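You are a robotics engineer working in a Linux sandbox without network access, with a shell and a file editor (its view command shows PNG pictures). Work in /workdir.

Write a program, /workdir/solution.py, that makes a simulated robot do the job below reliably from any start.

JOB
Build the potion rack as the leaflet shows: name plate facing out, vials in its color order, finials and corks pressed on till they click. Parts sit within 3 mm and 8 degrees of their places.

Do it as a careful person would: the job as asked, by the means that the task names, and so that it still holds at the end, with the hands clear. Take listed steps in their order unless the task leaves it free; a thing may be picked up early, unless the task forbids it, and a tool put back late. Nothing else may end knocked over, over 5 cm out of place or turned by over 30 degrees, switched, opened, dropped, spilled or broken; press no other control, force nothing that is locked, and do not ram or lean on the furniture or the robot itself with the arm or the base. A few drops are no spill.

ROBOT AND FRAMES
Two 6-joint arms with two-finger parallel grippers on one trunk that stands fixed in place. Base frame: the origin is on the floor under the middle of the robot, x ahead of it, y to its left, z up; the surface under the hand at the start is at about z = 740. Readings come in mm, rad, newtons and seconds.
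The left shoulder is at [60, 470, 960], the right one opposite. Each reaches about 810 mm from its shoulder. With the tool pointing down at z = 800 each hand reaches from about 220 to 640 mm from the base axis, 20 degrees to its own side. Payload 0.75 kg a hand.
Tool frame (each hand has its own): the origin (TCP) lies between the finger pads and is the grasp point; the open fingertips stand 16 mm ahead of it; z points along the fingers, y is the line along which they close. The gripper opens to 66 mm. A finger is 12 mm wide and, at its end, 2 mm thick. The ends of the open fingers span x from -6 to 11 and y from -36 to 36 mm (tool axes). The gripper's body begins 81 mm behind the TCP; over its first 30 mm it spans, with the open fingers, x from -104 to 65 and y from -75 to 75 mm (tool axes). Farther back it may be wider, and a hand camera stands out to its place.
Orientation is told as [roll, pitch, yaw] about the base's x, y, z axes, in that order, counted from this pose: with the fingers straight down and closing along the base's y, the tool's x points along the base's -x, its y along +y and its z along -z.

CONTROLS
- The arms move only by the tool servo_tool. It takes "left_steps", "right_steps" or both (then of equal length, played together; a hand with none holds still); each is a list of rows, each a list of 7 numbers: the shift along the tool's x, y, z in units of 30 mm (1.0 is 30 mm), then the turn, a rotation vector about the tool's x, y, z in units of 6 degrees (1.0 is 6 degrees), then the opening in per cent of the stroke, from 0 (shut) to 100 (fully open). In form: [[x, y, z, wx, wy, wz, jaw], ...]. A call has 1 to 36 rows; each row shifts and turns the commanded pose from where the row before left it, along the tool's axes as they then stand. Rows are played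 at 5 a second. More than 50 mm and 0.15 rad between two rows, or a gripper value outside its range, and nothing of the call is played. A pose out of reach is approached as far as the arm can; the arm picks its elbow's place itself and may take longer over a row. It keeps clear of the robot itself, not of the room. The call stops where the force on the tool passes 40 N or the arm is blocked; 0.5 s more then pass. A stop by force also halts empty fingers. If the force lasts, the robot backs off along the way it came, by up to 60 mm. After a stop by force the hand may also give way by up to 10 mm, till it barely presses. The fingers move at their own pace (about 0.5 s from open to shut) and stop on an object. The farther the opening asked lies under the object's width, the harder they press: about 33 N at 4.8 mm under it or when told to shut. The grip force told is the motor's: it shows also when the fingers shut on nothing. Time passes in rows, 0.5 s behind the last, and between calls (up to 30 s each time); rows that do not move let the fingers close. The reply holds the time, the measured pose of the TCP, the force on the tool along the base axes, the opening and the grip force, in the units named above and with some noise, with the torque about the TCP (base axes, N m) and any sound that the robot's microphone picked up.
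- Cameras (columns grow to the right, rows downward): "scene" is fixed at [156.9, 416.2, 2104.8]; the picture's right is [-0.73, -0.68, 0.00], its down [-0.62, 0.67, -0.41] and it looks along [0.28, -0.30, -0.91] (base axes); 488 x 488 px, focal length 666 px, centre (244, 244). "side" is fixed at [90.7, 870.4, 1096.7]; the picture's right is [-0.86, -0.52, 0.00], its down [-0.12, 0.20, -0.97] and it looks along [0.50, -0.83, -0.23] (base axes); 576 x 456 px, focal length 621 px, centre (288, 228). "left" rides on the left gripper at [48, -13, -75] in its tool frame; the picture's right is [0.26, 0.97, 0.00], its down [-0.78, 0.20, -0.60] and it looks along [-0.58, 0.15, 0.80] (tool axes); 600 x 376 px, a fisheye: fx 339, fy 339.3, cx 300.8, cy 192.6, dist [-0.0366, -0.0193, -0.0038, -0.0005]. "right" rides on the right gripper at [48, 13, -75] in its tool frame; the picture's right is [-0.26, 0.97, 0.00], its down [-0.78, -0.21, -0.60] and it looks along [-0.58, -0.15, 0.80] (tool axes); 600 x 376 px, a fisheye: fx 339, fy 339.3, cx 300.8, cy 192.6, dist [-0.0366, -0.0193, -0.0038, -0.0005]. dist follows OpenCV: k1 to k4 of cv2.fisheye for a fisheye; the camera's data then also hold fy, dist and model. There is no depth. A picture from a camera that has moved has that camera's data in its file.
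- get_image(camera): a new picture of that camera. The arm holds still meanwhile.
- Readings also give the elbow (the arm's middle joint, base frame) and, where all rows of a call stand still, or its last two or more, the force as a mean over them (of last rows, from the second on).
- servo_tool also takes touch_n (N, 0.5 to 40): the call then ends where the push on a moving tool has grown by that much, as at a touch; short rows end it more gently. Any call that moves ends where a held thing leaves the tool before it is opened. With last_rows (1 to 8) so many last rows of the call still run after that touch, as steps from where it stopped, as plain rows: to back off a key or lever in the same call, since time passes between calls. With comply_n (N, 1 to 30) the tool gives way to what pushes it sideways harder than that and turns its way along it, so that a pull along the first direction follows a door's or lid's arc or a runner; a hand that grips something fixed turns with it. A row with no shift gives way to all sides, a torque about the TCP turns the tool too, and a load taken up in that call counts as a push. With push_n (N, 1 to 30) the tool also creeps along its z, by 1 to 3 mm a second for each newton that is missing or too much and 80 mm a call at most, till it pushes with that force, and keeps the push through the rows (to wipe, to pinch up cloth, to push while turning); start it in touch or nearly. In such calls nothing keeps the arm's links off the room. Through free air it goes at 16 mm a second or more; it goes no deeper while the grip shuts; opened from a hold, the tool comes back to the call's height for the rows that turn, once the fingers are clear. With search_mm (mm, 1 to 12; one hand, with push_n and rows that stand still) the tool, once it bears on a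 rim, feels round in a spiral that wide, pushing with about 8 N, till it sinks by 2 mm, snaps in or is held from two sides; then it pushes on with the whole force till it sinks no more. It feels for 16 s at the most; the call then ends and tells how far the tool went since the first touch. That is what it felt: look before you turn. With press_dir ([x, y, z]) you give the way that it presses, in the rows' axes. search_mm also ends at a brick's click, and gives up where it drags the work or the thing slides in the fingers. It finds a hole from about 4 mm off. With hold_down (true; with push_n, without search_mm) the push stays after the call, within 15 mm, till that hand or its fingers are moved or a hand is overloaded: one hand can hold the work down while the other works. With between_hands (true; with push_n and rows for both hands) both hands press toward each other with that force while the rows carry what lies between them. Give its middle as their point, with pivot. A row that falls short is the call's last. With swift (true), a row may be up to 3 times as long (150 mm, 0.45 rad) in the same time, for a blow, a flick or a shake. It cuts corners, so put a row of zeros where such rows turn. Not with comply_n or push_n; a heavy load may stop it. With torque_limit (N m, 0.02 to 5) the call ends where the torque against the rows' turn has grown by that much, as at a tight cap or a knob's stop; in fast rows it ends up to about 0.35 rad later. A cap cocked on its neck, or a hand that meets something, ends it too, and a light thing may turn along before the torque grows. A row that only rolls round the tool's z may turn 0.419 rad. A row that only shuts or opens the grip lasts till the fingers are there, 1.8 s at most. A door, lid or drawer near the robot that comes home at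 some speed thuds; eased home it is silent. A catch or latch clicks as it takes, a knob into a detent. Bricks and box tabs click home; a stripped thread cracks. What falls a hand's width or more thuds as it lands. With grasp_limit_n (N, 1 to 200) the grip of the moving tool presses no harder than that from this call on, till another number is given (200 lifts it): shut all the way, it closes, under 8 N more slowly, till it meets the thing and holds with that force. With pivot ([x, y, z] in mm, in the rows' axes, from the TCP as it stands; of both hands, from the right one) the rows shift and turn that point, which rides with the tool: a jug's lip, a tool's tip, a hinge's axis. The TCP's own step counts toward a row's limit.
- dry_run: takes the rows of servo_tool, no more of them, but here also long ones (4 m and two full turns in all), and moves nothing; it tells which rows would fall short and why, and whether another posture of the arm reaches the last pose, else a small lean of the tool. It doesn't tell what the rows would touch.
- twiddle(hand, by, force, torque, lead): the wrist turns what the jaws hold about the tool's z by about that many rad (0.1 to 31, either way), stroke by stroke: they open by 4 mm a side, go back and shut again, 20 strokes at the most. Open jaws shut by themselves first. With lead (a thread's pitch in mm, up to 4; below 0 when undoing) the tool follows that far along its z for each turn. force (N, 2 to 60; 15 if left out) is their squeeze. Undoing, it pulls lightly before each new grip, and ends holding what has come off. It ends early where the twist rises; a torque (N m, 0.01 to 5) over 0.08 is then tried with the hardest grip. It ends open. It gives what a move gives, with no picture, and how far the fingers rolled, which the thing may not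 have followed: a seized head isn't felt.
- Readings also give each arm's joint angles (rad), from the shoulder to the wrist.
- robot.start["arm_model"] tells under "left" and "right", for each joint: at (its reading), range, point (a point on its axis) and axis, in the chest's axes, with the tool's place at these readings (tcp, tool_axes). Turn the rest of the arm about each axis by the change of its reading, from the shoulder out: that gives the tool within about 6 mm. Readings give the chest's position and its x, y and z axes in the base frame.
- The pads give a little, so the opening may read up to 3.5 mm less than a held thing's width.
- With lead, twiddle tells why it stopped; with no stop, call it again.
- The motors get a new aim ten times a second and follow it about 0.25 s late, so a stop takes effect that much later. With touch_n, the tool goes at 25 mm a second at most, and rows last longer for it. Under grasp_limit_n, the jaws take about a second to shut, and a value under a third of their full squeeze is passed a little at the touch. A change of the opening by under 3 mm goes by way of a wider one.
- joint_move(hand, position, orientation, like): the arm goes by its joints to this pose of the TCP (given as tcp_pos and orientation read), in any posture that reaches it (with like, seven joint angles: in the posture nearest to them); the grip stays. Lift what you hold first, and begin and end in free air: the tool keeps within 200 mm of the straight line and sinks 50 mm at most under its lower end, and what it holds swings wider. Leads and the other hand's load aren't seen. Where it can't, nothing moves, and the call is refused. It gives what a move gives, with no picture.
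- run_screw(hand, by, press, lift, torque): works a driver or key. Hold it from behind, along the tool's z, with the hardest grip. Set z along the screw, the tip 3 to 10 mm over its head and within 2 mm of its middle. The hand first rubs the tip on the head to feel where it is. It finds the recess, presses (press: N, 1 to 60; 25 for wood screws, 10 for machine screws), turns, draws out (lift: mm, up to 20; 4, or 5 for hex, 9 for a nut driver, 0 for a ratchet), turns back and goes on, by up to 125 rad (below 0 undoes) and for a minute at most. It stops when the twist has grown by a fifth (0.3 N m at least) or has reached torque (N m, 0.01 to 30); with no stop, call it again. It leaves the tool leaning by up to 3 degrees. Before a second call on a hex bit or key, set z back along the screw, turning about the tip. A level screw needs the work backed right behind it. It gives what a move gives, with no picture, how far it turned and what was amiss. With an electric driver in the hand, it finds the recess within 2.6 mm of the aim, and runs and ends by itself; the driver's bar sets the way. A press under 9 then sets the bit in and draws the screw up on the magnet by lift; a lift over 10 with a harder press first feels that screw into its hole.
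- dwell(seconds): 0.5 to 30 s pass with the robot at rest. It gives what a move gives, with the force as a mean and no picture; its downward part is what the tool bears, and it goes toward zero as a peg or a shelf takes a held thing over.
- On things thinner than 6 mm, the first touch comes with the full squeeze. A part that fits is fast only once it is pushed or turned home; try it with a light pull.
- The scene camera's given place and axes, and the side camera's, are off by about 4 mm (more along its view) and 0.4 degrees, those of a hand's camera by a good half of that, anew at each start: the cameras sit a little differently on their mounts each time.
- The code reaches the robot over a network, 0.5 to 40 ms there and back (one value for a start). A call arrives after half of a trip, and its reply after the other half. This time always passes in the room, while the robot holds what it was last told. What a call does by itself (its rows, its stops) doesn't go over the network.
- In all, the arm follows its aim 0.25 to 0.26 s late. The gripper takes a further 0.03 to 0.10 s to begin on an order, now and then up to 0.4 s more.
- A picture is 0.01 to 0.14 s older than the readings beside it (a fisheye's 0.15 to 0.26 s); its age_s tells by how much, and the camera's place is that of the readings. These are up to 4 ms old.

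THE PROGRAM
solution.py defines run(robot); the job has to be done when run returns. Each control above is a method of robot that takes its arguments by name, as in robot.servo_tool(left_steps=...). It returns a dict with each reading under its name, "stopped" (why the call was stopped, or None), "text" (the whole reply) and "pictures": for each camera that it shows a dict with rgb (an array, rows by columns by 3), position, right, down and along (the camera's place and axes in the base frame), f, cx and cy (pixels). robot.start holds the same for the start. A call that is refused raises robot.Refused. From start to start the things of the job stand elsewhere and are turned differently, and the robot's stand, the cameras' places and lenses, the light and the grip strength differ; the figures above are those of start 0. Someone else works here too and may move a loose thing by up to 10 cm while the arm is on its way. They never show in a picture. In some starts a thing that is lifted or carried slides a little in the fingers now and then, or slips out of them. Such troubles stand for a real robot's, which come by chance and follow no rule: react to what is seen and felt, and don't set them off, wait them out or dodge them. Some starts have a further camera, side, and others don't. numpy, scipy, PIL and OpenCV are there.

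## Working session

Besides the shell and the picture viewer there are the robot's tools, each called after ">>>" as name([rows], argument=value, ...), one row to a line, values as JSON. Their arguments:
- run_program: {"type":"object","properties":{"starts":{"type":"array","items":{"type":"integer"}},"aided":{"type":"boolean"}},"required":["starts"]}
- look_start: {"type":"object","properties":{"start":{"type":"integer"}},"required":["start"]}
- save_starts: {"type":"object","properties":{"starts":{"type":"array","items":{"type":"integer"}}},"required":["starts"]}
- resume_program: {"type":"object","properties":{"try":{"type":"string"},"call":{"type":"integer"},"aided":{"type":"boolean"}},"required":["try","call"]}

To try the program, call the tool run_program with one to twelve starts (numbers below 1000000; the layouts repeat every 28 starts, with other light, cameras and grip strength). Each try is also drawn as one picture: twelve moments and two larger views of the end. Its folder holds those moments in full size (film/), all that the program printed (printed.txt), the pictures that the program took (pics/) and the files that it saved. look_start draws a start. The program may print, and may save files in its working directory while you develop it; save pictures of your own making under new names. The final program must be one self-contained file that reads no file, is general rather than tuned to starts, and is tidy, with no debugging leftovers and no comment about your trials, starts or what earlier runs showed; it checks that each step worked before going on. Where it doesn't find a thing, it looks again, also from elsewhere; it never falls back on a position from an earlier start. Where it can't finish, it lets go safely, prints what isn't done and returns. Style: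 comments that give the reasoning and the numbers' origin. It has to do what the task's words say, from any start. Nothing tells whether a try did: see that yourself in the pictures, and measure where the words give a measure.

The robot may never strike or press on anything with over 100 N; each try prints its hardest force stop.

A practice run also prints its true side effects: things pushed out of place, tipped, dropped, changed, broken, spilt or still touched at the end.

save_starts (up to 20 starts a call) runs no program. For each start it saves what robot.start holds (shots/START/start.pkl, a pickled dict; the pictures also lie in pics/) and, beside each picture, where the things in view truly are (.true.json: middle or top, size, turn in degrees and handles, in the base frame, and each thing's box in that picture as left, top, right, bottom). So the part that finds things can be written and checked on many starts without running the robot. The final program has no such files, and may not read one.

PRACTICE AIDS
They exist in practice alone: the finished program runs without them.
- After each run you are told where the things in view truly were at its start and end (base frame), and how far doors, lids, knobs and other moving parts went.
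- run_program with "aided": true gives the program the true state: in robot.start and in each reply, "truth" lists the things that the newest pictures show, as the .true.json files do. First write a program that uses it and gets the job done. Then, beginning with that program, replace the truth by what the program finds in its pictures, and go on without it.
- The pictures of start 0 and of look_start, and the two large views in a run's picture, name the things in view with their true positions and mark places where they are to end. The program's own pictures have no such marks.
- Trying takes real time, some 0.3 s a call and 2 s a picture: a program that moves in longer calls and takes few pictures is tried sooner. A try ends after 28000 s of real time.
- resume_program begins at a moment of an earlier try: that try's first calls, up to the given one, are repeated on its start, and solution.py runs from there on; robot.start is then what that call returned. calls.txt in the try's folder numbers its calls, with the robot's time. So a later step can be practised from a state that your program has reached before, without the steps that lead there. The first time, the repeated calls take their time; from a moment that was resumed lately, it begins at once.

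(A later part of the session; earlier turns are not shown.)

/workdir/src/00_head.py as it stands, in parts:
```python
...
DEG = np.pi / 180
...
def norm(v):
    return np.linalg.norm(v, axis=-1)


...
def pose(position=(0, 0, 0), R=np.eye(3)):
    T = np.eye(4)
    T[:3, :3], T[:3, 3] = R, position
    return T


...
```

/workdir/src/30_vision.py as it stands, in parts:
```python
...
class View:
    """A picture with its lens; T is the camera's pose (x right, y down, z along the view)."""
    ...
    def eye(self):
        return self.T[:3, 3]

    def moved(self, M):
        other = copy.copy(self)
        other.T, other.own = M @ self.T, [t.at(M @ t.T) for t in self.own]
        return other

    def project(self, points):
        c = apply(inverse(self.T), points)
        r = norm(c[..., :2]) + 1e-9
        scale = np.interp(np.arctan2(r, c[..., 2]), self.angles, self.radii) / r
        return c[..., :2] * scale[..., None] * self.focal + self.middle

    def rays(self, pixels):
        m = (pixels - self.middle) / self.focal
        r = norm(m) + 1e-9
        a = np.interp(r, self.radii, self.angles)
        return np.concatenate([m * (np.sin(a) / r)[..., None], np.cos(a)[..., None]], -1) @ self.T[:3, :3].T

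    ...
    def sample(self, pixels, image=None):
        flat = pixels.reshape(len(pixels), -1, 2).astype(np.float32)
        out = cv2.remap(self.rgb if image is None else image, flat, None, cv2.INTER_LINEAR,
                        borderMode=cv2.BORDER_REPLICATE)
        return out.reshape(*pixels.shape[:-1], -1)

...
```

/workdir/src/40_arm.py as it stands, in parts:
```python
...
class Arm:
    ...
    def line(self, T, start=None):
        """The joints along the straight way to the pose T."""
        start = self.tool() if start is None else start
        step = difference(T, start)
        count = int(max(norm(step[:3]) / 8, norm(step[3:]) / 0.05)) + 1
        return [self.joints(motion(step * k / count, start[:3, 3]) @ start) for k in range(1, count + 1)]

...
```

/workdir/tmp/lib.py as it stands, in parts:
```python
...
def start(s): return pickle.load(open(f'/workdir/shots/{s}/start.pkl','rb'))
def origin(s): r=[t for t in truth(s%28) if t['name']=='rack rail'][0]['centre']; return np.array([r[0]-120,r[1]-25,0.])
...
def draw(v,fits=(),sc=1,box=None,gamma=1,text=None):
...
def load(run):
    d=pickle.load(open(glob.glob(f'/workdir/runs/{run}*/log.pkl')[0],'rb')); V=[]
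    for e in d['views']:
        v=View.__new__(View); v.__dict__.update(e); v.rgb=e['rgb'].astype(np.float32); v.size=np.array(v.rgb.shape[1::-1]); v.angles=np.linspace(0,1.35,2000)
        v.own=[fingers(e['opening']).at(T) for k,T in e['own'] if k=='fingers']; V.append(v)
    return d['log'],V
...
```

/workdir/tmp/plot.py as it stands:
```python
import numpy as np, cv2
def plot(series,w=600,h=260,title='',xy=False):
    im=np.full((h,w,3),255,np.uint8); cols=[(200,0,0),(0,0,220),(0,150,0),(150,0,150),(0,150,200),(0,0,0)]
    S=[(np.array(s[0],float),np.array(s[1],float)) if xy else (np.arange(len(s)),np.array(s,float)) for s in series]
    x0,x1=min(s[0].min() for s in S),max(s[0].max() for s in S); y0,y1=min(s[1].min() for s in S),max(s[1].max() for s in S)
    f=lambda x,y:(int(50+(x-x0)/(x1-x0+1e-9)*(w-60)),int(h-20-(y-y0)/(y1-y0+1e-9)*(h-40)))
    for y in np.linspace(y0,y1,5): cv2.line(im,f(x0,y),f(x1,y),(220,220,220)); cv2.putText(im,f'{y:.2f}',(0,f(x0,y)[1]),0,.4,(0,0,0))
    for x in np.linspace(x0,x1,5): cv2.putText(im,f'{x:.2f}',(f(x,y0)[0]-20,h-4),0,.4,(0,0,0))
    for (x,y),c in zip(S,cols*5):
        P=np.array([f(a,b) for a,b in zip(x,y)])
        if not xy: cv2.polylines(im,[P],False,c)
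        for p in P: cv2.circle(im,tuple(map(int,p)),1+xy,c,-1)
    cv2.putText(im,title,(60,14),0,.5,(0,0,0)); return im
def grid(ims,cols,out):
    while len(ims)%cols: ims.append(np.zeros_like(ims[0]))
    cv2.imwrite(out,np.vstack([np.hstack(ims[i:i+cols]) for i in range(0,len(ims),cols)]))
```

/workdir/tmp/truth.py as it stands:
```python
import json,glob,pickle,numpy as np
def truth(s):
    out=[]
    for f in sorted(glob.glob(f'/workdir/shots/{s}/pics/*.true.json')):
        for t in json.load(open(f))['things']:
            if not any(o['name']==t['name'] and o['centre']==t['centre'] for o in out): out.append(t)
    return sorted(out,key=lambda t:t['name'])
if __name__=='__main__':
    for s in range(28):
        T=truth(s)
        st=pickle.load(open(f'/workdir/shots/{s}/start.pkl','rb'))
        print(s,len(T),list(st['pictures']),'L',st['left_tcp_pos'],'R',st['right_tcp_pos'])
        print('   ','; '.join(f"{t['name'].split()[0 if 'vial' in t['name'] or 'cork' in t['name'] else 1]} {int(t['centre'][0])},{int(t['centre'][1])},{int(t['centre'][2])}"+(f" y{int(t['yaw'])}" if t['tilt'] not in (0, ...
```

>>> run_program(starts=[28,29,30,33,35,37,44,46,47,48,49,55], aided=true)

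```text
start 28: the program ran to its end; ended at 53 s after 32 calls; force stops 0; side effects: none; picture: runs/011_start28/film.png
truly, at the start (base frame, mm): name plate middle [620.0, -170.0, 771.0], turned -90.0 degrees; rack rail middle [650.0, 60.0, 765.0], turned -90.0 degrees; turned post middle [352.0, 252.0, 773.0], turned -112.0 degrees; turned post middle [357.0, 133.0, 773.0], turned -174.0 degrees; red vial middle [349.0, 191.0, 784.0], turned 125.0 degrees; yellow vial middle [519.0, 406.0, 784.0], turned 137.0 degrees; green vial middle [425.0, 255.0, 795.0], turned -118.0 degrees; blue vial middle [738.0, 368.0, 784.0], turned 3.0 degrees; purple vial middle [587.0, 270.0, 795.0], turned 144.0 degrees; acorn finial middle [663.0, -292.0, 766.0], turned -139.0 degrees; acorn finial middle [445.0, 20.0, 766.0], turned -132.0 degrees; cork stopper middle [336.0, -182.0, 752.0], turned 169.0 degrees; cork stopper middle [561.0, -294.0, 763.0], turned 18.0 degrees; cork stopper middle [419.0, -330.0, 752.0], turned -39.0 degrees; cork stopper middle [341.0, -47.0, 752.0], turned -42.0 degrees; cork stopper middle [562.0, -195.0, 763.0], turned -64.0 degrees
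truly, at the end (base frame, mm): name plate middle [620.0, -170.0, 771.0], turned -90.0 degrees; rack rail middle [650.0, 60.0, 765.0], turned -90.0 degrees; turned post middle [352.0, 252.0, 773.0], turned -112.0 degrees; turned post middle [357.0, 133.0, 773.0], turned -174.0 degrees; red vial middle [349.0, 191.0, 784.0], turned 125.0 degrees; yellow vial middle [519.0, 406.0, 784.0], turned 137.0 degrees; green vial middle [425.0, 255.0, 795.0], turned -118.0 degrees; blue vial middle [738.0, 368.0, 784.0], turned 3.0 degrees; purple vial middle [587.0, 270.0, 795.0], turned 144.0 degrees; acorn finial middle [663.0, -292.0, 766.0], turned -139.0 degrees; acorn finial middle [445.0, 20.0, 766.0], turned -132.0 degrees; cork stopper middle [336.0, -182.0, 752.0], turned 169.0 degrees; cork stopper middle [561.0, -294.0, 763.0], turned 18.0 degrees; cork stopper middle [419.0, -330.0, 752.0], turned -39.0 degrees; cork stopper middle [341.0, -47.0, 752.0], turned -42.0 degrees; cork stopper middle [562.0, -195.0, 763.0], turned -64.0 degrees
60 53

start 29: the program ran to its end; ended at 55 s after 32 calls; force stops 0; side effects: none; picture: runs/011_start29/film.png
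truly, at the start (base frame, mm): name plate middle [520.0, -170.0, 771.0], turned -90.0 degrees; rack rail middle [550.0, 60.0, 765.0], turned -90.0 degrees; turned post middle [425.0, 396.0, 773.0], turned -155.0 degrees; turned post middle [611.0, 355.0, 773.0], turned -87.0 degrees; red vial middle [332.0, 278.0, 795.0], turned -51.0 degrees; yellow vial middle [252.0, 221.0, 784.0], turned 146.0 degrees; green vial middle [479.0, 261.0, 795.0], turned -57.0 degrees; blue vial middle [326.0, 424.0, 784.0], turned 174.0 degrees; purple vial middle [316.0, 190.0, 795.0], turned -101.0 degrees; acorn finial middle [317.0, -114.0, 766.0], turned 35.0 degrees; acorn finial middle [626.0, -153.0, 752.0], turned 95.0 degrees; cork stopper middle [296.0, -278.0, 763.0], turned -49.0 degrees; cork stopper middle [329.0, 26.0, 763.0], turned 24.0 degrees; cork stopper middle [611.0, -179.0, 752.0], turned 173.0 degrees; cork stopper middle [236.0, -157.0, 752.0], turned -124.0 degrees; cork stopper middle [464.0, -344.0, 752.0], turned 81.0 degrees
truly, at the end (base frame, mm): name plate middle [520.0, -170.0, 771.0], turned -90.0 degrees; rack rail middle [550.0, 60.0, 765.0], turned -90.0 degrees; turned post middle [425.0, 396.0, 773.0], turned -155.0 degrees; turned post middle [611.0, 355.0, 773.0], turned -87.0 degrees; red vial middle [332.0, 278.0, 795.0], turned -51.0 degrees; yellow vial middle [252.0, 221.0, 784.0], turned 146.0 degrees; green vial middle [479.0, 261.0, 795.0], turned -57.0 degrees; blue vial middle [326.0, 424.0, 784.0], turned 174.0 degrees; purple vial middle [316.0, 190.0, 795.0], turned -101.0 degrees; acorn finial middle [317.0, -114.0, 766.0], turned 35.0 degrees; acorn finial middle [626.0, -153.0, 752.0], turned 95.0 degrees; cork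 stopper middle [296.0, -278.0, 763.0], turned -49.0 degrees; cork stopper middle [329.0, 26.0, 763.0], turned 24.0 degrees; cork stopper middle [611.0, -179.0, 752.0], turned 173.0 degrees; cork stopper middle [236.0, -157.0, 752.0], turned -124.0 degrees; cork stopper middle [464.0, -344.0, 752.0], turned 81.0 degrees
56 55

start 30: the program ran to its end; ended at 54 s after 32 calls; force stops 0; side effects: none; picture: runs/011_start30/film.png
truly, at the start (base frame, mm): name plate middle [570.0, -220.0, 771.0], turned -90.0 degrees; rack rail middle [600.0, 10.0, 765.0], turned -90.0 degrees; turned post middle [365.0, -126.0, 784.0], turned 97.0 degrees; turned post middle [517.0, 162.0, 784.0], turned 6.0 degrees; red vial middle [696.0, 237.0, 784.0], turned -104.0 degrees; yellow vial middle [547.0, 332.0, 792.0], turned 53.0 degrees; green vial middle [415.0, 352.0, 784.0], turned 101.0 degrees; blue vial middle [291.0, -30.0, 784.0], turned 157.0 degrees; purple vial middle [475.0, 237.0, 795.0], turned 20.0 degrees; acorn finial middle [340.0, -167.0, 766.0], turned -107.0 degrees; acorn finial middle [613.0, -243.0, 766.0], turned -178.0 degrees; cork stopper middle [350.0, 14.0, 763.0], turned 70.0 degrees; cork stopper middle [702.0, -283.0, 752.0], turned -74.0 degrees; cork stopper middle [657.0, -224.0, 752.0], turned 113.0 degrees; cork stopper middle [514.0, -361.0, 752.0], turned 95.0 degrees; cork stopper middle [658.0, -317.0, 752.0], turned -115.0 degrees
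truly, at the end (base frame, mm): name plate middle [570.0, -220.0, 771.0], turned -90.0 degrees; rack rail middle [600.0, 10.0, 765.0], turned -90.0 degrees; turned post middle [365.0, -126.0, 784.0], turned 97.0 degrees; turned post middle [517.0, 162.0, 784.0], turned 6.0 degrees; red vial middle [696.0, 237.0, 784.0], turned -104.0 degrees; yellow vial middle [547.0, 332.0, 792.0], turned 53.0 degrees; green vial middle [415.0, 352.0, 784.0], turned 101.0 degrees; blue vial middle [291.0, -30.0, 784.0], turned 157.0 degrees; purple vial middle [475.0, 237.0, 795.0], turned 20.0 degrees; acorn finial middle [340.0, -167.0, 766.0], turned -107.0 degrees; acorn finial middle [613.0, -243.0, 766.0], turned -178.0 degrees; cork stopper middle [350.0, 14.0, 763.0], turned 70.0 degrees; cork stopper middle [702.0, -283.0, 752.0], turned -74.0 degrees; cork stopper middle [657.0, -224.0, 752.0], turned 113.0 degrees; cork stopper middle [514.0, -361.0, 752.0], turned 95.0 degrees; cork stopper middle [658.0, -317.0, 752.0], turned -115.0 degrees
52 54

start 33: the program ran to its end; ended at 54 s after 32 calls; force stops 0; side effects: none; picture: runs/011_start33/film.png
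truly, at the start (base frame, mm): name plate middle [620.0, -270.0, 771.0], turned -90.0 degrees; rack rail middle [650.0, -40.0, 765.0], turned -90.0 degrees; turned post middle [367.0, -49.0, 773.0], turned 99.0 degrees; turned post middle [345.0, 127.0, 773.0], turned 166.0 degrees; red vial middle [638.0, 145.0, 795.0], turned 72.0 degrees; yellow vial middle [361.0, 207.0, 784.0], turned 75.0 degrees; green vial middle [559.0, 315.0, 753.0], turned 2.0 degrees; blue vial middle [498.0, 321.0, 753.0], turned -2.0 degrees; purple vial middle [395.0, 309.0, 784.0], turned 107.0 degrees; acorn finial middle [433.0, -29.0, 766.0], turned 134.0 degrees; acorn finial middle [420.0, -214.0, 766.0], turned -68.0 degrees; cork stopper middle [487.0, -430.0, 752.0], turned 121.0 degrees; cork stopper middle [342.0, -117.0, 752.0], turned -118.0 degrees; cork stopper middle [378.0, -276.0, 763.0], turned 65.0 degrees; cork stopper middle [569.0, -443.0, 752.0], turned -89.0 degrees; cork stopper middle [600.0, -190.0, 763.0], turned -70.0 degrees
truly, at the end (base frame, mm): name plate middle [620.0, -270.0, 771.0], turned -90.0 degrees; rack rail middle [650.0, -40.0, 765.0], turned -90.0 degrees; turned post middle [367.0, -49.0, 773.0], turned 99.0 degrees; turned post middle [345.0, 127.0, 773.0], turned 166.0 degrees; red vial middle [638.0, 145.0, 795.0], turned 72.0 degrees; yellow vial middle [361.0, 207.0, 784.0], turned 75.0 degrees; green vial middle [559.0, 315.0, 753.0], turned 2.0 degrees; blue vial middle [498.0, 321.0, 753.0], turned -2.0 degrees; purple vial middle [395.0, 309.0, 784.0], turned 107.0 degrees; acorn finial middle [433.0, -29.0, 766.0], turned 134.0 degrees; acorn finial middle [420.0, -214.0, 766.0], turned -68.0 degrees; cork stopper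 middle [487.0, -430.0, 752.0], turned 121.0 degrees; cork stopper middle [342.0, -117.0, 752.0], turned -118.0 degrees; cork stopper middle [378.0, -276.0, 763.0], turned 65.0 degrees; cork stopper middle [569.0, -443.0, 752.0], turned -89.0 degrees; cork stopper middle [600.0, -190.0, 763.0], turned -70.0 degrees
51 54

start 35: the program ran to its end; ended at 55 s after 32 calls; force stops 0; side effects: none; picture: runs/011_start35/film.png
truly, at the start (base frame, mm): name plate middle [570.0, -170.0, 771.0], turned -90.0 degrees; rack rail middle [600.0, 60.0, 765.0], turned -90.0 degrees; turned post middle [401.0, 185.0, 784.0], turned 92.0 degrees; turned post middle [303.0, 182.0, 773.0], turned 102.0 degrees; red vial middle [687.0, 315.0, 784.0], turned -125.0 degrees; yellow vial middle [455.0, 411.0, 784.0], turned 107.0 degrees; green vial middle [392.0, 362.0, 795.0], turned 167.0 degrees; blue vial middle [690.0, 202.0, 777.0], turned -65.0 degrees; purple vial middle [605.0, 240.0, 795.0], turned 163.0 degrees; acorn finial middle [339.0, -105.0, 766.0], turned 163.0 degrees; acorn finial middle [659.0, -155.0, 755.0], turned 120.0 degrees; cork stopper middle [349.0, 88.0, 763.0], turned -170.0 degrees; cork stopper middle [403.0, -313.0, 752.0], turned 88.0 degrees; cork stopper middle [626.0, -206.0, 763.0], turned -35.0 degrees; cork stopper middle [507.0, -220.0, 763.0], turned -178.0 degrees; cork stopper middle [575.0, -290.0, 763.0], turned 38.0 degrees
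truly, at the end (base frame, mm): name plate middle [570.0, -170.0, 771.0], turned -90.0 degrees; rack rail middle [600.0, 60.0, 765.0], turned -90.0 degrees; turned post middle [401.0, 185.0, 784.0], turned 92.0 degrees; turned post middle [303.0, 182.0, 773.0], turned 102.0 degrees; red vial middle [687.0, 315.0, 784.0], turned -125.0 degrees; yellow vial middle [455.0, 411.0, 784.0], turned 107.0 degrees; green vial middle [392.0, 362.0, 795.0], turned 167.0 degrees; blue vial middle [690.0, 202.0, 777.0], turned -65.0 degrees; purple vial middle [605.0, 240.0, 795.0], turned 163.0 degrees; acorn finial middle [339.0, -105.0, 766.0], turned 163.0 degrees; acorn finial middle [659.0, -155.0, 755.0], turned 120.0 degrees; cork stopper middle [349.0, 88.0, 763.0], turned -170.0 degrees; cork stopper middle [403.0, -313.0, 752.0], turned 88.0 degrees; cork stopper middle [626.0, -206.0, 763.0], turned -35.0 degrees; cork stopper middle [507.0, -220.0, 763.0], turned -178.0 degrees; cork stopper middle [575.0, -290.0, 763.0], turned 38.0 degrees
59 55

start 37: the program ran to its end; ended at 56 s after 32 calls; force stops 0; side effects: none; picture: runs/011_start37/film.png
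truly, at the start (base frame, mm): name plate middle [520.0, -170.0, 771.0], turned -90.0 degrees; rack rail middle [550.0, 60.0, 765.0], turned -90.0 degrees; turned post middle [307.0, 393.0, 773.0], turned -143.0 degrees; turned post middle [315.0, 239.0, 784.0], turned -89.0 degrees; red vial middle [565.0, 234.0, 795.0], turned -170.0 degrees; yellow vial middle [456.0, 399.0, 784.0], turned -170.0 degrees; green vial middle [629.0, 272.0, 784.0], turned 180.0 degrees; blue vial middle [508.0, 280.0, 795.0], turned 119.0 degrees; purple vial middle [258.0, 211.0, 784.0], turned 140.0 degrees; acorn finial middle [621.0, -250.0, 752.0], turned -95.0 degrees; acorn finial middle [357.0, -319.0, 755.0], turned 30.0 degrees; cork stopper middle [407.0, -334.0, 752.0], turned 82.0 degrees; cork stopper middle [245.0, -213.0, 752.0], turned -176.0 degrees; cork stopper middle [608.0, -175.0, 750.0], turned -156.0 degrees; cork stopper middle [468.0, -147.0, 763.0], turned -132.0 degrees; cork stopper middle [554.0, -136.0, 763.0], turned 110.0 degrees
truly, at the end (base frame, mm): name plate middle [520.0, -170.0, 771.0], turned -90.0 degrees; rack rail middle [550.0, 60.0, 765.0], turned -90.0 degrees; turned post middle [307.0, 393.0, 773.0], turned -143.0 degrees; turned post middle [315.0, 239.0, 784.0], turned -89.0 degrees; red vial middle [565.0, 234.0, 795.0], turned -170.0 degrees; yellow vial middle [456.0, 399.0, 784.0], turned -170.0 degrees; green vial middle [629.0, 272.0, 784.0], turned 180.0 degrees; blue vial middle [508.0, 280.0, 795.0], turned 119.0 degrees; purple vial middle [258.0, 211.0, 784.0], turned 140.0 degrees; acorn finial middle [621.0, -250.0, 752.0], turned -95.0 degrees; acorn finial middle [357.0, -319.0, 755.0], turned 30.0 degrees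; cork stopper middle [407.0, -334.0, 752.0], turned 82.0 degrees; cork stopper middle [245.0, -213.0, 752.0], turned -176.0 degrees; cork stopper middle [608.0, -175.0, 750.0], turned -156.0 degrees; cork stopper middle [468.0, -147.0, 763.0], turned -132.0 degrees; cork stopper middle [554.0, -136.0, 763.0], turned 110.0 degrees
52 55

start 44: the program ran to its end; ended at 55 s after 32 calls; force stops 0; side effects: none; picture: runs/011_start44/film.png
truly, at the start (base frame, mm): name plate middle [570.0, -220.0, 771.0], turned -90.0 degrees; rack rail middle [600.0, 10.0, 765.0], turned -90.0 degrees; turned post middle [691.0, 261.0, 750.0], turned -93.0 degrees; turned post middle [384.0, -16.0, 784.0], turned 168.0 degrees; red vial middle [689.0, 104.0, 757.0], turned 98.0 degrees; yellow vial middle [357.0, 217.0, 795.0], turned -145.0 degrees; green vial middle [355.0, 140.0, 795.0], turned -159.0 degrees; blue vial middle [297.0, 241.0, 784.0], turned 28.0 degrees; purple vial middle [517.0, 220.0, 795.0], turned 77.0 degrees; acorn finial middle [388.0, -401.0, 755.0], turned 163.0 degrees; acorn finial middle [348.0, -78.0, 766.0], turned 122.0 degrees; cork stopper middle [360.0, -187.0, 763.0], turned 71.0 degrees; cork stopper middle [395.0, -73.0, 763.0], turned -143.0 degrees; cork stopper middle [553.0, -117.0, 763.0], turned 78.0 degrees; cork stopper middle [687.0, -317.0, 752.0], turned 21.0 degrees; cork stopper middle [626.0, -218.0, 763.0], turned -122.0 degrees
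truly, at the end (base frame, mm): name plate middle [570.0, -220.0, 771.0], turned -90.0 degrees; rack rail middle [600.0, 10.0, 765.0], turned -90.0 degrees; turned post middle [691.0, 261.0, 750.0], turned -93.0 degrees; turned post middle [384.0, -16.0, 784.0], turned 168.0 degrees; red vial middle [689.0, 104.0, 757.0], turned 98.0 degrees; yellow vial middle [357.0, 217.0, 795.0], turned -145.0 degrees; green vial middle [355.0, 140.0, 795.0], turned -159.0 degrees; blue vial middle [297.0, 241.0, 784.0], turned 28.0 degrees; purple vial middle [517.0, 220.0, 795.0], turned 77.0 degrees; acorn finial middle [388.0, -401.0, 755.0], turned 163.0 degrees; acorn finial middle [348.0, -78.0, 766.0], turned 122.0 degrees; cork stopper middle [360.0, -187.0, 763.0], turned 71.0 degrees; cork stopper middle [395.0, -73.0, 763.0], turned -143.0 degrees; cork stopper middle [553.0, -117.0, 763.0], turned 78.0 degrees; cork stopper middle [687.0, -317.0, 752.0], turned 21.0 degrees; cork stopper middle [626.0, -218.0, 763.0], turned -122.0 degrees
60 54

start 46: the program ran to its end; ended at 55 s after 32 calls; force stops 0; side effects: none; picture: runs/011_start46/film.png
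truly, at the start (base frame, mm): name plate middle [570.0, -220.0, 771.0], turned -90.0 degrees; rack rail middle [600.0, 10.0, 765.0], turned -90.0 degrees; turned post middle [368.0, -53.0, 784.0], turned 29.0 degrees; turned post middle [382.0, 131.0, 784.0], turned -173.0 degrees; red vial middle [335.0, 196.0, 795.0], turned -136.0 degrees; yellow vial middle [592.0, 332.0, 792.0], turned -66.0 degrees; green vial middle [442.0, 349.0, 784.0], turned -83.0 degrees; blue vial middle [356.0, 334.0, 784.0], turned 102.0 degrees; purple vial middle [386.0, 33.0, 795.0], turned -29.0 degrees; acorn finial middle [312.0, -235.0, 755.0], turned 180.0 degrees; acorn finial middle [332.0, 35.0, 766.0], turned 164.0 degrees; cork stopper middle [429.0, -332.0, 763.0], turned -40.0 degrees; cork stopper middle [481.0, -182.0, 763.0], turned -92.0 degrees; cork stopper middle [531.0, -226.0, 763.0], turned 151.0 degrees; cork stopper middle [392.0, -373.0, 752.0], turned 170.0 degrees; cork stopper middle [369.0, -164.0, 763.0], turned 84.0 degrees
truly, at the end (base frame, mm): name plate middle [570.0, -220.0, 771.0], turned -90.0 degrees; rack rail middle [600.0, 10.0, 765.0], turned -90.0 degrees; turned post middle [368.0, -53.0, 784.0], turned 29.0 degrees; turned post middle [382.0, 131.0, 784.0], turned -173.0 degrees; red vial middle [335.0, 196.0, 795.0], turned -136.0 degrees; yellow vial middle [592.0, 332.0, 792.0], turned -66.0 degrees; green vial middle [442.0, 349.0, 784.0], turned -83.0 degrees; blue vial middle [356.0, 334.0, 784.0], turned 102.0 degrees; purple vial middle [386.0, 33.0, 795.0], turned -29.0 degrees; acorn finial middle [312.0, -235.0, 755.0], turned 180.0 degrees; acorn finial middle [332.0, 35.0, 766.0], turned 164.0 degrees; cork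 stopper middle [429.0, -332.0, 763.0], turned -40.0 degrees; cork stopper middle [481.0, -182.0, 763.0], turned -92.0 degrees; cork stopper middle [531.0, -226.0, 763.0], turned 151.0 degrees; cork stopper middle [392.0, -373.0, 752.0], turned 170.0 degrees; cork stopper middle [369.0, -164.0, 763.0], turned 84.0 degrees
60 54

start 47: the program ran to its end; ended at 56 s after 32 calls; force stops 0; side effects: none; picture: runs/011_start47/film.png
truly, at the start (base frame, mm): name plate middle [520.0, -170.0, 771.0], turned -90.0 degrees; rack rail middle [550.0, 60.0, 765.0], turned -90.0 degrees; turned post middle [292.0, 379.0, 773.0], turned 52.0 degrees; turned post middle [348.0, 412.0, 750.0], turned -2.0 degrees; red vial middle [317.0, 251.0, 795.0], turned -116.0 degrees; yellow vial middle [325.0, -17.0, 795.0], turned -175.0 degrees; green vial middle [526.0, 265.0, 795.0], turned 38.0 degrees; blue vial middle [409.0, 216.0, 795.0], turned 75.0 degrees; purple vial middle [556.0, 382.0, 792.0], turned 12.0 degrees; acorn finial middle [576.0, -130.0, 766.0], turned -139.0 degrees; acorn finial middle [282.0, -60.0, 766.0], turned -81.0 degrees; cork stopper middle [332.0, -309.0, 750.0], turned -66.0 degrees; cork stopper middle [410.0, -156.0, 763.0], turned -92.0 degrees; cork stopper middle [614.0, -241.0, 752.0], turned 110.0 degrees; cork stopper middle [339.0, -180.0, 763.0], turned 81.0 degrees; cork stopper middle [621.0, 70.0, 750.0], turned 89.0 degrees
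truly, at the end (base frame, mm): name plate middle [520.0, -170.0, 771.0], turned -90.0 degrees; rack rail middle [550.0, 60.0, 765.0], turned -90.0 degrees; turned post middle [292.0, 379.0, 773.0], turned 52.0 degrees; turned post middle [348.0, 412.0, 750.0], turned -2.0 degrees; red vial middle [317.0, 251.0, 795.0], turned -116.0 degrees; yellow vial middle [325.0, -17.0, 795.0], turned -175.0 degrees; green vial middle [526.0, 265.0, 795.0], turned 38.0 degrees; blue vial middle [409.0, 216.0, 795.0], turned 75.0 degrees; purple vial middle [556.0, 382.0, 792.0], turned 12.0 degrees; acorn finial middle [576.0, -130.0, 766.0], turned -139.0 degrees; acorn finial middle [282.0, -60.0, 766.0], turned -81.0 degrees; cork stopper middle [332.0, -309.0, 750.0], turned -66.0 degrees; cork stopper middle [410.0, -156.0, 763.0], turned -92.0 degrees; cork stopper middle [614.0, -241.0, 752.0], turned 110.0 degrees; cork stopper middle [339.0, -180.0, 763.0], turned 81.0 degrees; cork stopper middle [621.0, 70.0, 750.0], turned 89.0 degrees
51 56

start 48: the program ran to its end; ended at 54 s after 32 calls; force stops 0; side effects: none; picture: runs/011_start48/film.png
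truly, at the start (base frame, mm): name plate middle [570.0, -170.0, 771.0], turned -90.0 degrees; rack rail middle [600.0, 60.0, 765.0], turned -90.0 degrees; turned post middle [688.0, 145.0, 753.0], turned -99.0 degrees; turned post middle [304.0, 117.0, 773.0], turned -25.0 degrees; red vial middle [364.0, 245.0, 795.0], turned -75.0 degrees; yellow vial middle [374.0, 397.0, 784.0], turned 150.0 degrees; green vial middle [531.0, 254.0, 795.0], turned 21.0 degrees; blue vial middle [526.0, 410.0, 753.0], turned -173.0 degrees; purple vial middle [473.0, 413.0, 784.0], turned 101.0 degrees; acorn finial middle [289.0, -67.0, 755.0], turned 90.0 degrees; acorn finial middle [338.0, -171.0, 766.0], turned 35.0 degrees; cork stopper middle [349.0, -112.0, 763.0], turned -1.0 degrees; cork stopper middle [620.0, -287.0, 763.0], turned -110.0 degrees; cork stopper middle [657.0, -105.0, 752.0], turned 169.0 degrees; cork stopper middle [469.0, -343.0, 752.0], turned 176.0 degrees; cork stopper middle [695.0, -222.0, 752.0], turned 21.0 degrees
truly, at the end (base frame, mm): name plate middle [570.0, -170.0, 771.0], turned -90.0 degrees; rack rail middle [600.0, 60.0, 765.0], turned -90.0 degrees; turned post middle [688.0, 145.0, 753.0], turned -99.0 degrees; turned post middle [304.0, 117.0, 773.0], turned -25.0 degrees; red vial middle [364.0, 245.0, 795.0], turned -75.0 degrees; yellow vial middle [374.0, 397.0, 784.0], turned 150.0 degrees; green vial middle [531.0, 254.0, 795.0], turned 21.0 degrees; blue vial middle [526.0, 410.0, 753.0], turned -173.0 degrees; purple vial middle [473.0, 413.0, 784.0], turned 101.0 degrees; acorn finial middle [289.0, -67.0, 755.0], turned 90.0 degrees; acorn finial middle [338.0, -171.0, 766.0], turned 35.0 degrees; cork stopper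 middle [349.0, -112.0, 763.0], turned -1.0 degrees; cork stopper middle [620.0, -287.0, 763.0], turned -110.0 degrees; cork stopper middle [657.0, -105.0, 752.0], turned 169.0 degrees; cork stopper middle [469.0, -343.0, 752.0], turned 176.0 degrees; cork stopper middle [695.0, -222.0, 752.0], turned 21.0 degrees
63 53

start 49: the program ran to its end; ended at 55 s after 32 calls; force stops 0; side effects: none; picture: runs/011_start49/film.png
truly, at the start (base frame, mm): name plate middle [570.0, -170.0, 771.0], turned -90.0 degrees; rack rail middle [600.0, 60.0, 765.0], turned -90.0 degrees; turned post middle [488.0, 327.0, 787.0], turned -41.0 degrees; turned post middle [663.0, 252.0, 773.0], turned 17.0 degrees; red vial middle [590.0, 268.0, 795.0], turned 155.0 degrees; yellow vial middle [360.0, 77.0, 795.0], turned 125.0 degrees; green vial middle [605.0, 325.0, 798.0], turned -90.0 degrees; blue vial middle [537.0, 267.0, 795.0], turned -161.0 degrees; purple vial middle [358.0, 271.0, 795.0], turned -41.0 degrees; acorn finial middle [344.0, -310.0, 755.0], turned -107.0 degrees; acorn finial middle [294.0, -12.0, 755.0], turned -42.0 degrees; cork stopper middle [474.0, -137.0, 763.0], turned -178.0 degrees; cork stopper middle [401.0, 53.0, 763.0], turned 0.0 degrees; cork stopper middle [359.0, -54.0, 763.0], turned 139.0 degrees; cork stopper middle [331.0, -240.0, 763.0], turned -78.0 degrees; cork stopper middle [671.0, -114.0, 750.0], turned -86.0 degrees
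truly, at the end (base frame, mm): name plate middle [570.0, -170.0, 771.0], turned -90.0 degrees; rack rail middle [600.0, 60.0, 765.0], turned -90.0 degrees; turned post middle [488.0, 327.0, 787.0], turned -41.0 degrees; turned post middle [663.0, 252.0, 773.0], turned 17.0 degrees; red vial middle [590.0, 268.0, 795.0], turned 155.0 degrees; yellow vial middle [360.0, 77.0, 795.0], turned 125.0 degrees; green vial middle [605.0, 325.0, 798.0], turned -90.0 degrees; blue vial middle [537.0, 267.0, 795.0], turned -161.0 degrees; purple vial middle [358.0, 271.0, 795.0], turned -41.0 degrees; acorn finial middle [344.0, -310.0, 755.0], turned -107.0 degrees; acorn finial middle [294.0, -12.0, 755.0], turned -42.0 degrees; cork stopper middle [474.0, -137.0, 763.0], turned -178.0 degrees; cork stopper middle [401.0, 53.0, 763.0], turned 0.0 degrees; cork stopper middle [359.0, -54.0, 763.0], turned 139.0 degrees; cork stopper middle [331.0, -240.0, 763.0], turned -78.0 degrees; cork stopper middle [671.0, -114.0, 750.0], turned -86.0 degrees
59 55

start 55: the program ran to its end; ended at 55 s after 32 calls; force stops 0; side effects: none; picture: runs/011_start55/film.png
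truly, at the start (base frame, mm): name plate middle [570.0, -220.0, 771.0], turned -90.0 degrees; rack rail middle [600.0, 10.0, 765.0], turned -90.0 degrees; turned post middle [354.0, -16.0, 784.0], turned 7.0 degrees; turned post middle [361.0, 187.0, 784.0], turned 47.0 degrees; red vial middle [363.0, 33.0, 795.0], turned -94.0 degrees; yellow vial middle [291.0, 15.0, 784.0], turned 18.0 degrees; green vial middle [389.0, 341.0, 784.0], turned 28.0 degrees; blue vial middle [644.0, 282.0, 795.0], turned -19.0 degrees; purple vial middle [326.0, 331.0, 784.0], turned 119.0 degrees; acorn finial middle [460.0, -256.0, 766.0], turned 46.0 degrees; acorn finial middle [382.0, -83.0, 766.0], turned 150.0 degrees; cork stopper middle [307.0, -228.0, 752.0], turned 167.0 degrees; cork stopper middle [548.0, -142.0, 763.0], turned -17.0 degrees; cork stopper middle [544.0, -55.0, 763.0], turned 49.0 degrees; cork stopper middle [349.0, -371.0, 750.0], turned -175.0 degrees; cork stopper middle [625.0, -278.0, 763.0], turned 163.0 degrees
truly, at the end (base frame, mm): name plate middle [570.0, -220.0, 771.0], turned -90.0 degrees; rack rail middle [600.0, 10.0, 765.0], turned -90.0 degrees; turned post middle [354.0, -16.0, 784.0], turned 7.0 degrees; turned post middle [361.0, 187.0, 784.0], turned 47.0 degrees; red vial middle [363.0, 33.0, 795.0], turned -94.0 degrees; yellow vial middle [291.0, 15.0, 784.0], turned 18.0 degrees; green vial middle [389.0, 341.0, 784.0], turned 28.0 degrees; blue vial middle [644.0, 282.0, 795.0], turned -19.0 degrees; purple vial middle [326.0, 331.0, 784.0], turned 119.0 degrees; acorn finial middle [460.0, -256.0, 766.0], turned 46.0 degrees; acorn finial middle [382.0, -83.0, 766.0], turned 150.0 degrees; cork stopper middle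 [307.0, -228.0, 752.0], turned 167.0 degrees; cork stopper middle [548.0, -142.0, 763.0], turned -17.0 degrees; cork stopper middle [544.0, -55.0, 763.0], turned 49.0 degrees; cork stopper middle [349.0, -371.0, 750.0], turned -175.0 degrees; cork stopper middle [625.0, -278.0, 763.0], turned 163.0 degrees
53 54
```

```bash
cd /workdir; ls -la --time-style=full-iso runs/011_*/log.pkl | awk '{print $7,$9}'
cat > tmp/t21.py <<'E'
exec(open('tmp/lib.py').read())
log,V=load('011_start47')
grid([draw(v,text=f'{k} {v.share:.2f} {v.count}') for k,v in enumerate(V[:6])],3,'tmp/a.png')
for s in (28,29,30,33,35,37,44,46,47,48,49,55):
    log,V=load(f'011_start{s}'); print(s,' '.join(f'{v.share:.2f}/{norm(v.step[:3]):.1f}' for v in V[:14]))
E
OMP_NUM_THREADS=1 python3 tmp/t21.py
```

```text
21:49:41.310787712 runs/011_start28/log.pkl
21:49:38.726787632 runs/011_start29/log.pkl
21:50:42.398926537 runs/011_start30/log.pkl
21:50:42.285084862 runs/011_start33/log.pkl
21:50:18.846788872 runs/011_start35/log.pkl
21:50:41.047888095 runs/011_start37/log.pkl
21:50:18.771412434 runs/011_start44/log.pkl
21:49:41.478787717 runs/011_start46/log.pkl
21:50:41.718789579 runs/011_start47/log.pkl
21:50:23.314789010 runs/011_start48/log.pkl
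21:50:18.790788870 runs/011_start49/log.pkl
21:49:33.746787478 runs/011_start55/log.pkl
28 0.89/13.3 0.85/3.1 0.90/3.5 0.96/1.3 0.93/1.6 0.94/2.2 0.79/1.4 0.91/3.0 0.87/1.7 0.94/3.2 0.94/1.3 0.92/1.1 0.89/1.5 0.93/0.9
29 0.91/11.3 0.87/2.7 0.92/2.0 0.96/1.0 0.91/1.0 0.93/1.5 0.84/0.6 0.93/6.5 0.89/1.1 0.94/2.5 0.91/1.8 0.90/0.6 0.85/1.3 0.89/0.8
30 0.88/13.5 0.89/3.0 0.90/1.2 0.88/0.5 0.89/1.6 0.90/1.1 0.88/0.5 0.91/19.0 0.86/4.2 0.93/3.5 0.92/1.2 0.93/0.5 0.88/1.7 0.87/0.8
33 0.93/9.4 0.89/3.1 0.94/1.6 0.97/1.1 0.93/1.6 0.93/1.5 0.88/1.6 0.93/4.6 0.88/0.8 0.95/2.4 0.94/0.5 0.92/0.8 0.84/0.6 0.92/1.0
35 0.87/12.3 0.85/2.7 0.90/4.3 0.91/1.0 0.88/1.2 0.91/2.1 0.79/1.3 0.90/8.1 0.86/2.1 0.93/1.3 0.91/1.7 0.90/0.4 0.87/1.3 0.92/0.7
37 0.87/10.1 0.88/2.9 0.92/1.5 0.92/0.6 0.93/1.2 0.89/0.6 0.76/1.1 0.94/17.3 0.90/2.2 0.93/1.8 0.92/1.0 0.93/0.5 0.85/1.2 0.92/0.6
44 0.94/1.7 0.86/1.7 0.91/4.0 0.93/1.2 0.90/1.3 0.94/2.2 0.88/1.4 0.94/7.6 0.86/2.6 0.93/1.3 0.90/1.1 0.92/0.7 0.85/0.9 0.88/0.7
46 0.89/10.1 0.80/4.2 0.89/3.8 0.91/0.9 0.86/1.0 0.89/1.1 0.85/1.2 0.92/9.8 0.86/3.8 0.94/1.1 0.93/1.0 0.89/0.2 0.85/0.5 0.85/0.5
47 0.81/13.6 0.84/2.8 0.88/3.5 0.87/1.5 0.87/1.6 0.88/2.0 0.74/1.1 0.88/14.2 0.85/1.7 0.92/1.7 0.94/0.7 0.88/0.6 0.88/0.3 0.93/0.5
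48 0.92/11.7 0.87/3.6 0.91/4.0 0.94/0.9 0.88/1.6 0.93/1.8 0.69/0.7 0.95/12.9 0.87/2.6 0.93/4.0 0.93/1.6 0.88/0.5 0.86/2.2 0.95/0.7
49 0.92/27.3 0.83/7.0 0.90/2.8 0.91/0.8 0.91/1.5 0.94/1.4 0.81/0.9 0.93/25.6 0.88/4.7 0.94/1.2 0.90/0.7 0.92/0.9 0.85/1.0 0.91/0.5
55 0.89/6.3 0.87/3.8 0.92/1.5 0.92/0.5 0.92/0.2 0.92/1.1 0.91/1.0 0.94/4.3 0.88/0.9 0.95/0.6 0.93/0.9 0.91/0.6 0.90/0.9 0.92/0.7
```

View /workdir/tmp/a.png

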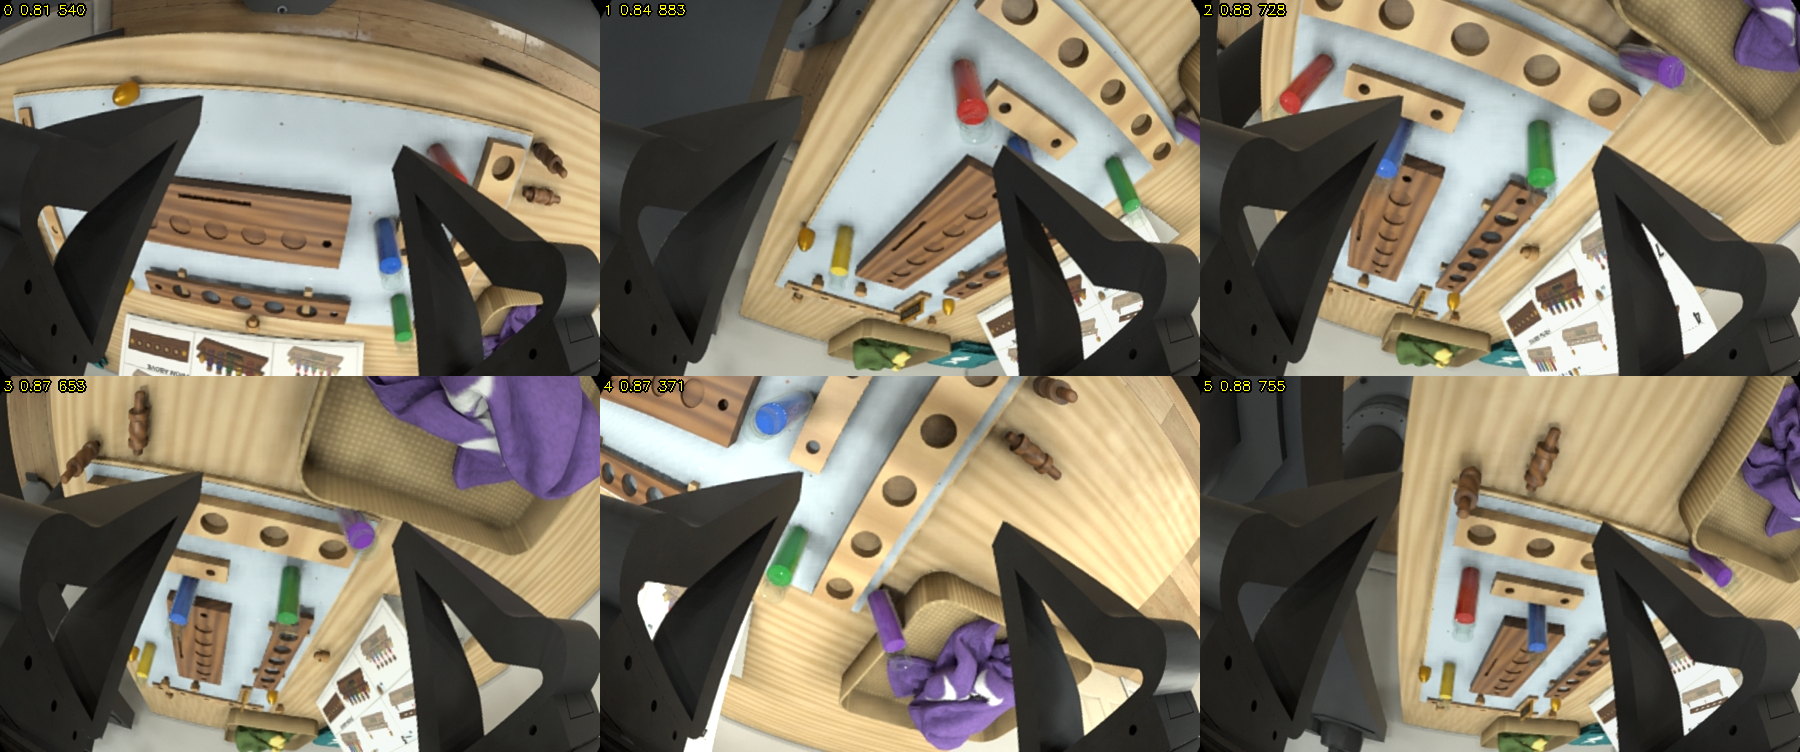

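```bash
cd /workdir && cat > tmp/t22.py <<'E'
exec(open('tmp/lib.py').read())
ims=[]
for s in (28,29,30,33,35,37,44,46,47,48,49,55):
    log,V=load(f'011_start{s}'); v=V[-1]
    X,Y=np.meshgrid(np.arange(560,-240,-2.5),np.arange(740,-740,-2.5),indexing='ij')
    im=np.clip(v.sample(v.project(np.dstack([X,Y,0*X+790]))),0,255).astype(np.uint8)[...,::-1].copy()
    for x in range(-200,560,100): cv2.line(im,(0,int((560-x)/2.5)),(8,int((560-x)/2.5)),(0,255,255)); cv2.line(im,(584,int((560-x)/2.5)),(592,int((560-x)/2.5)),(0,255,255))
    for sg in(1,-1): cv2.rectangle(im,(int((740-sg*355)/2.5),int((560-60)/2.5)),(int((740-sg*655)/2.5),int((560-310)/2.5)),(0,0,255))
    cv2.putText(im,str(s),(3,14),0,.5,(0,255,255)); ims.append(im)
grid(ims,3,'tmp/a.png')
E
OMP_NUM_THREADS=1 python3 tmp/t22.py
```

```text
(no output)
```

View /workdir/tmp/a.png

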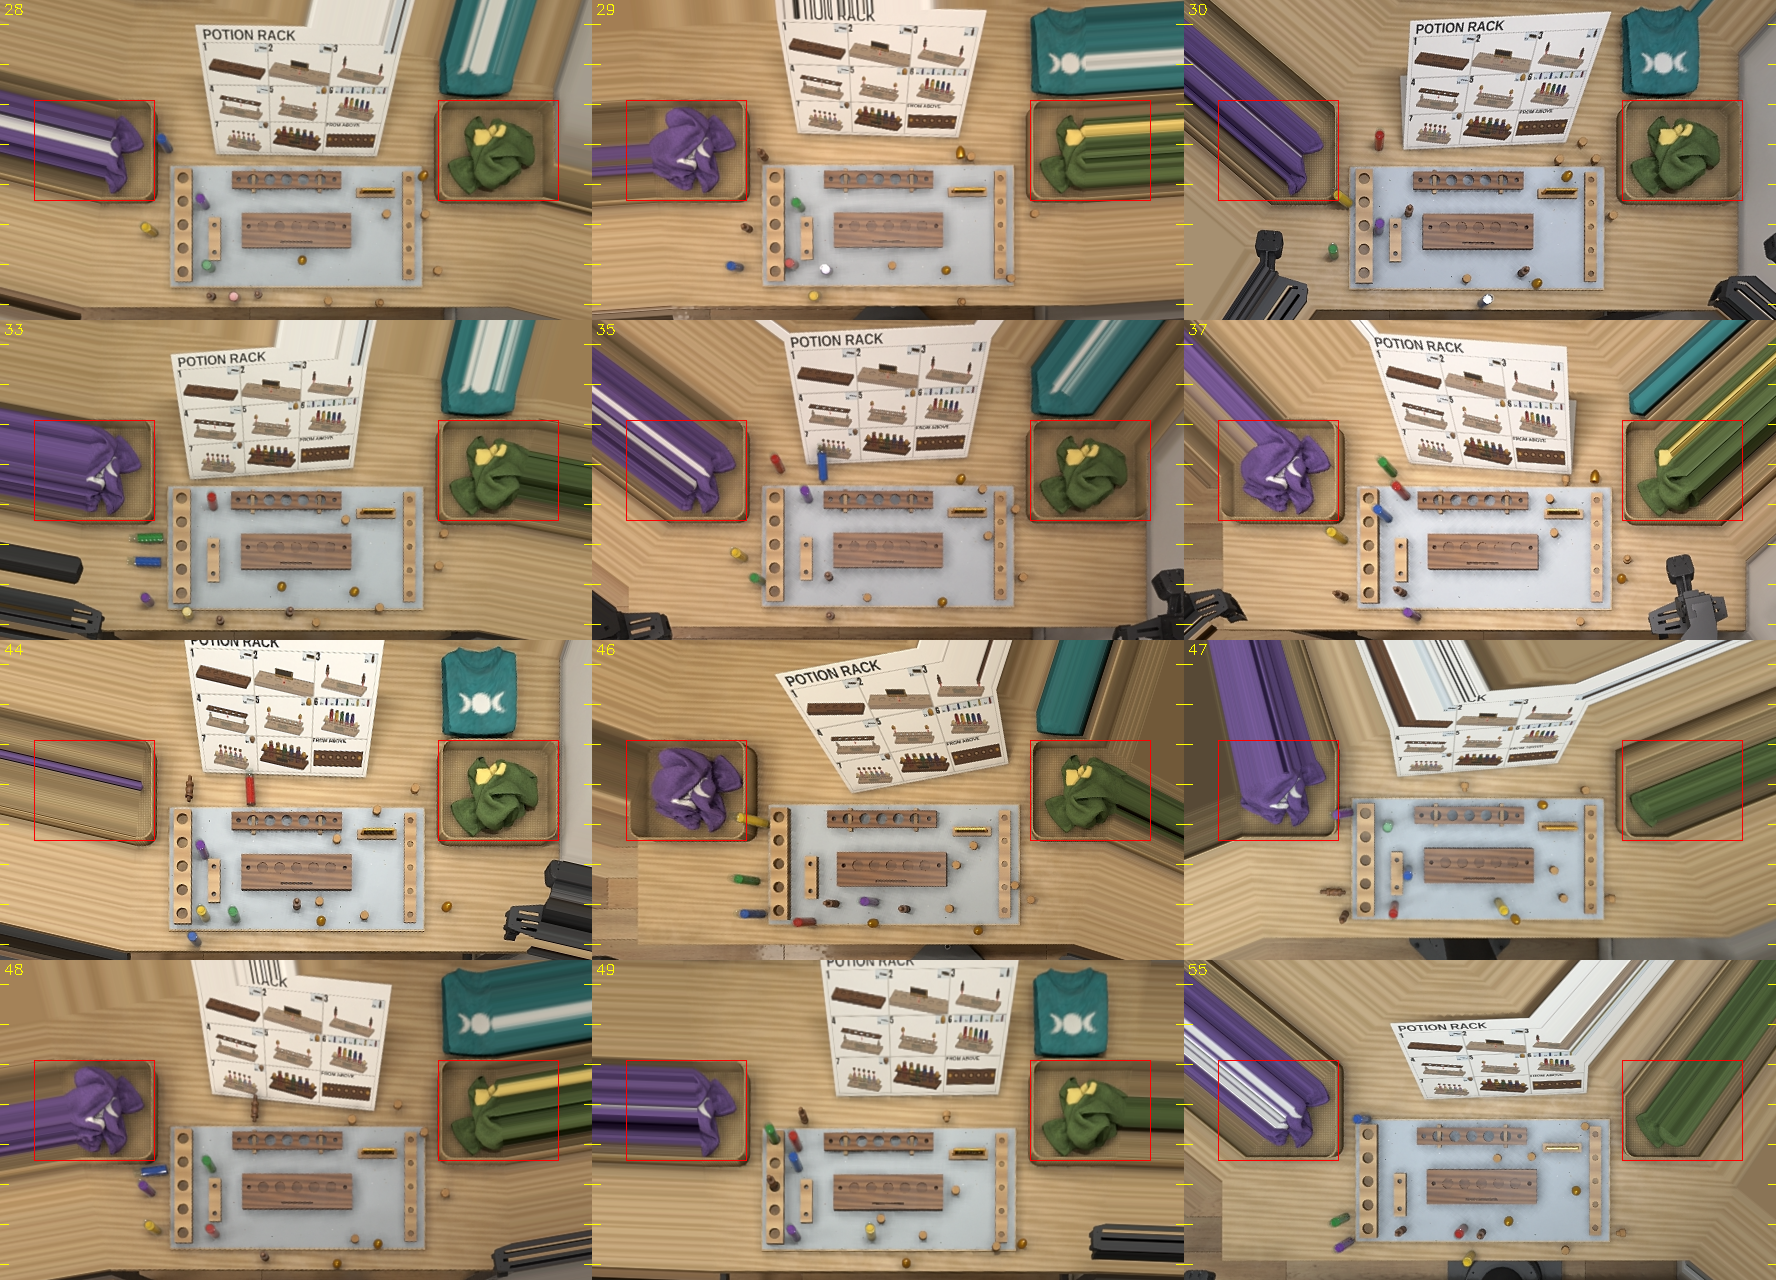

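```bash
cd /workdir && cat > tmp/t23.py <<'E'
exec(open('tmp/lib.py').read())
st=start(0); B=pose(-origin(0)); a=View(st['pictures']['scene']).moved(B); b=View(st['pictures']['side']).moved(B)
def tri(*vp):
    A=0;c=0
    for v,p in vp:
        r=v.rays(np.array(p,float)); P=np.eye(3)-np.outer(r,r); A=A+P; c=c+P@v.eye
    return np.linalg.solve(A,c)
tl=tri((a,(28,194)),(b,(54,141))); tr=tri((a,(188,60)),(b,(232,138))); bl=tri((a,(108,287)),(b,(128,329)))
print(tl,tr,bl,norm(tl-tr),norm(tl-bl),np.arcsin((tl-bl)[2]/norm(tl-bl))/DEG)
log,V=load('011_start47')
ims=[draw(V[k],sc=1.5,text=str(k)) for k in(4,11,9,10)]
grid(ims,2,'tmp/a.png')
E
OMP_NUM_THREADS=1 python3 tmp/t23.py
```

```text
[ 323.52  225.86 1011.26] [ 335.29 -216.54  983.8 ] [194.49 218.91 741.06] 443.4117398190302 299.5116033335929 64.4415238002987
```

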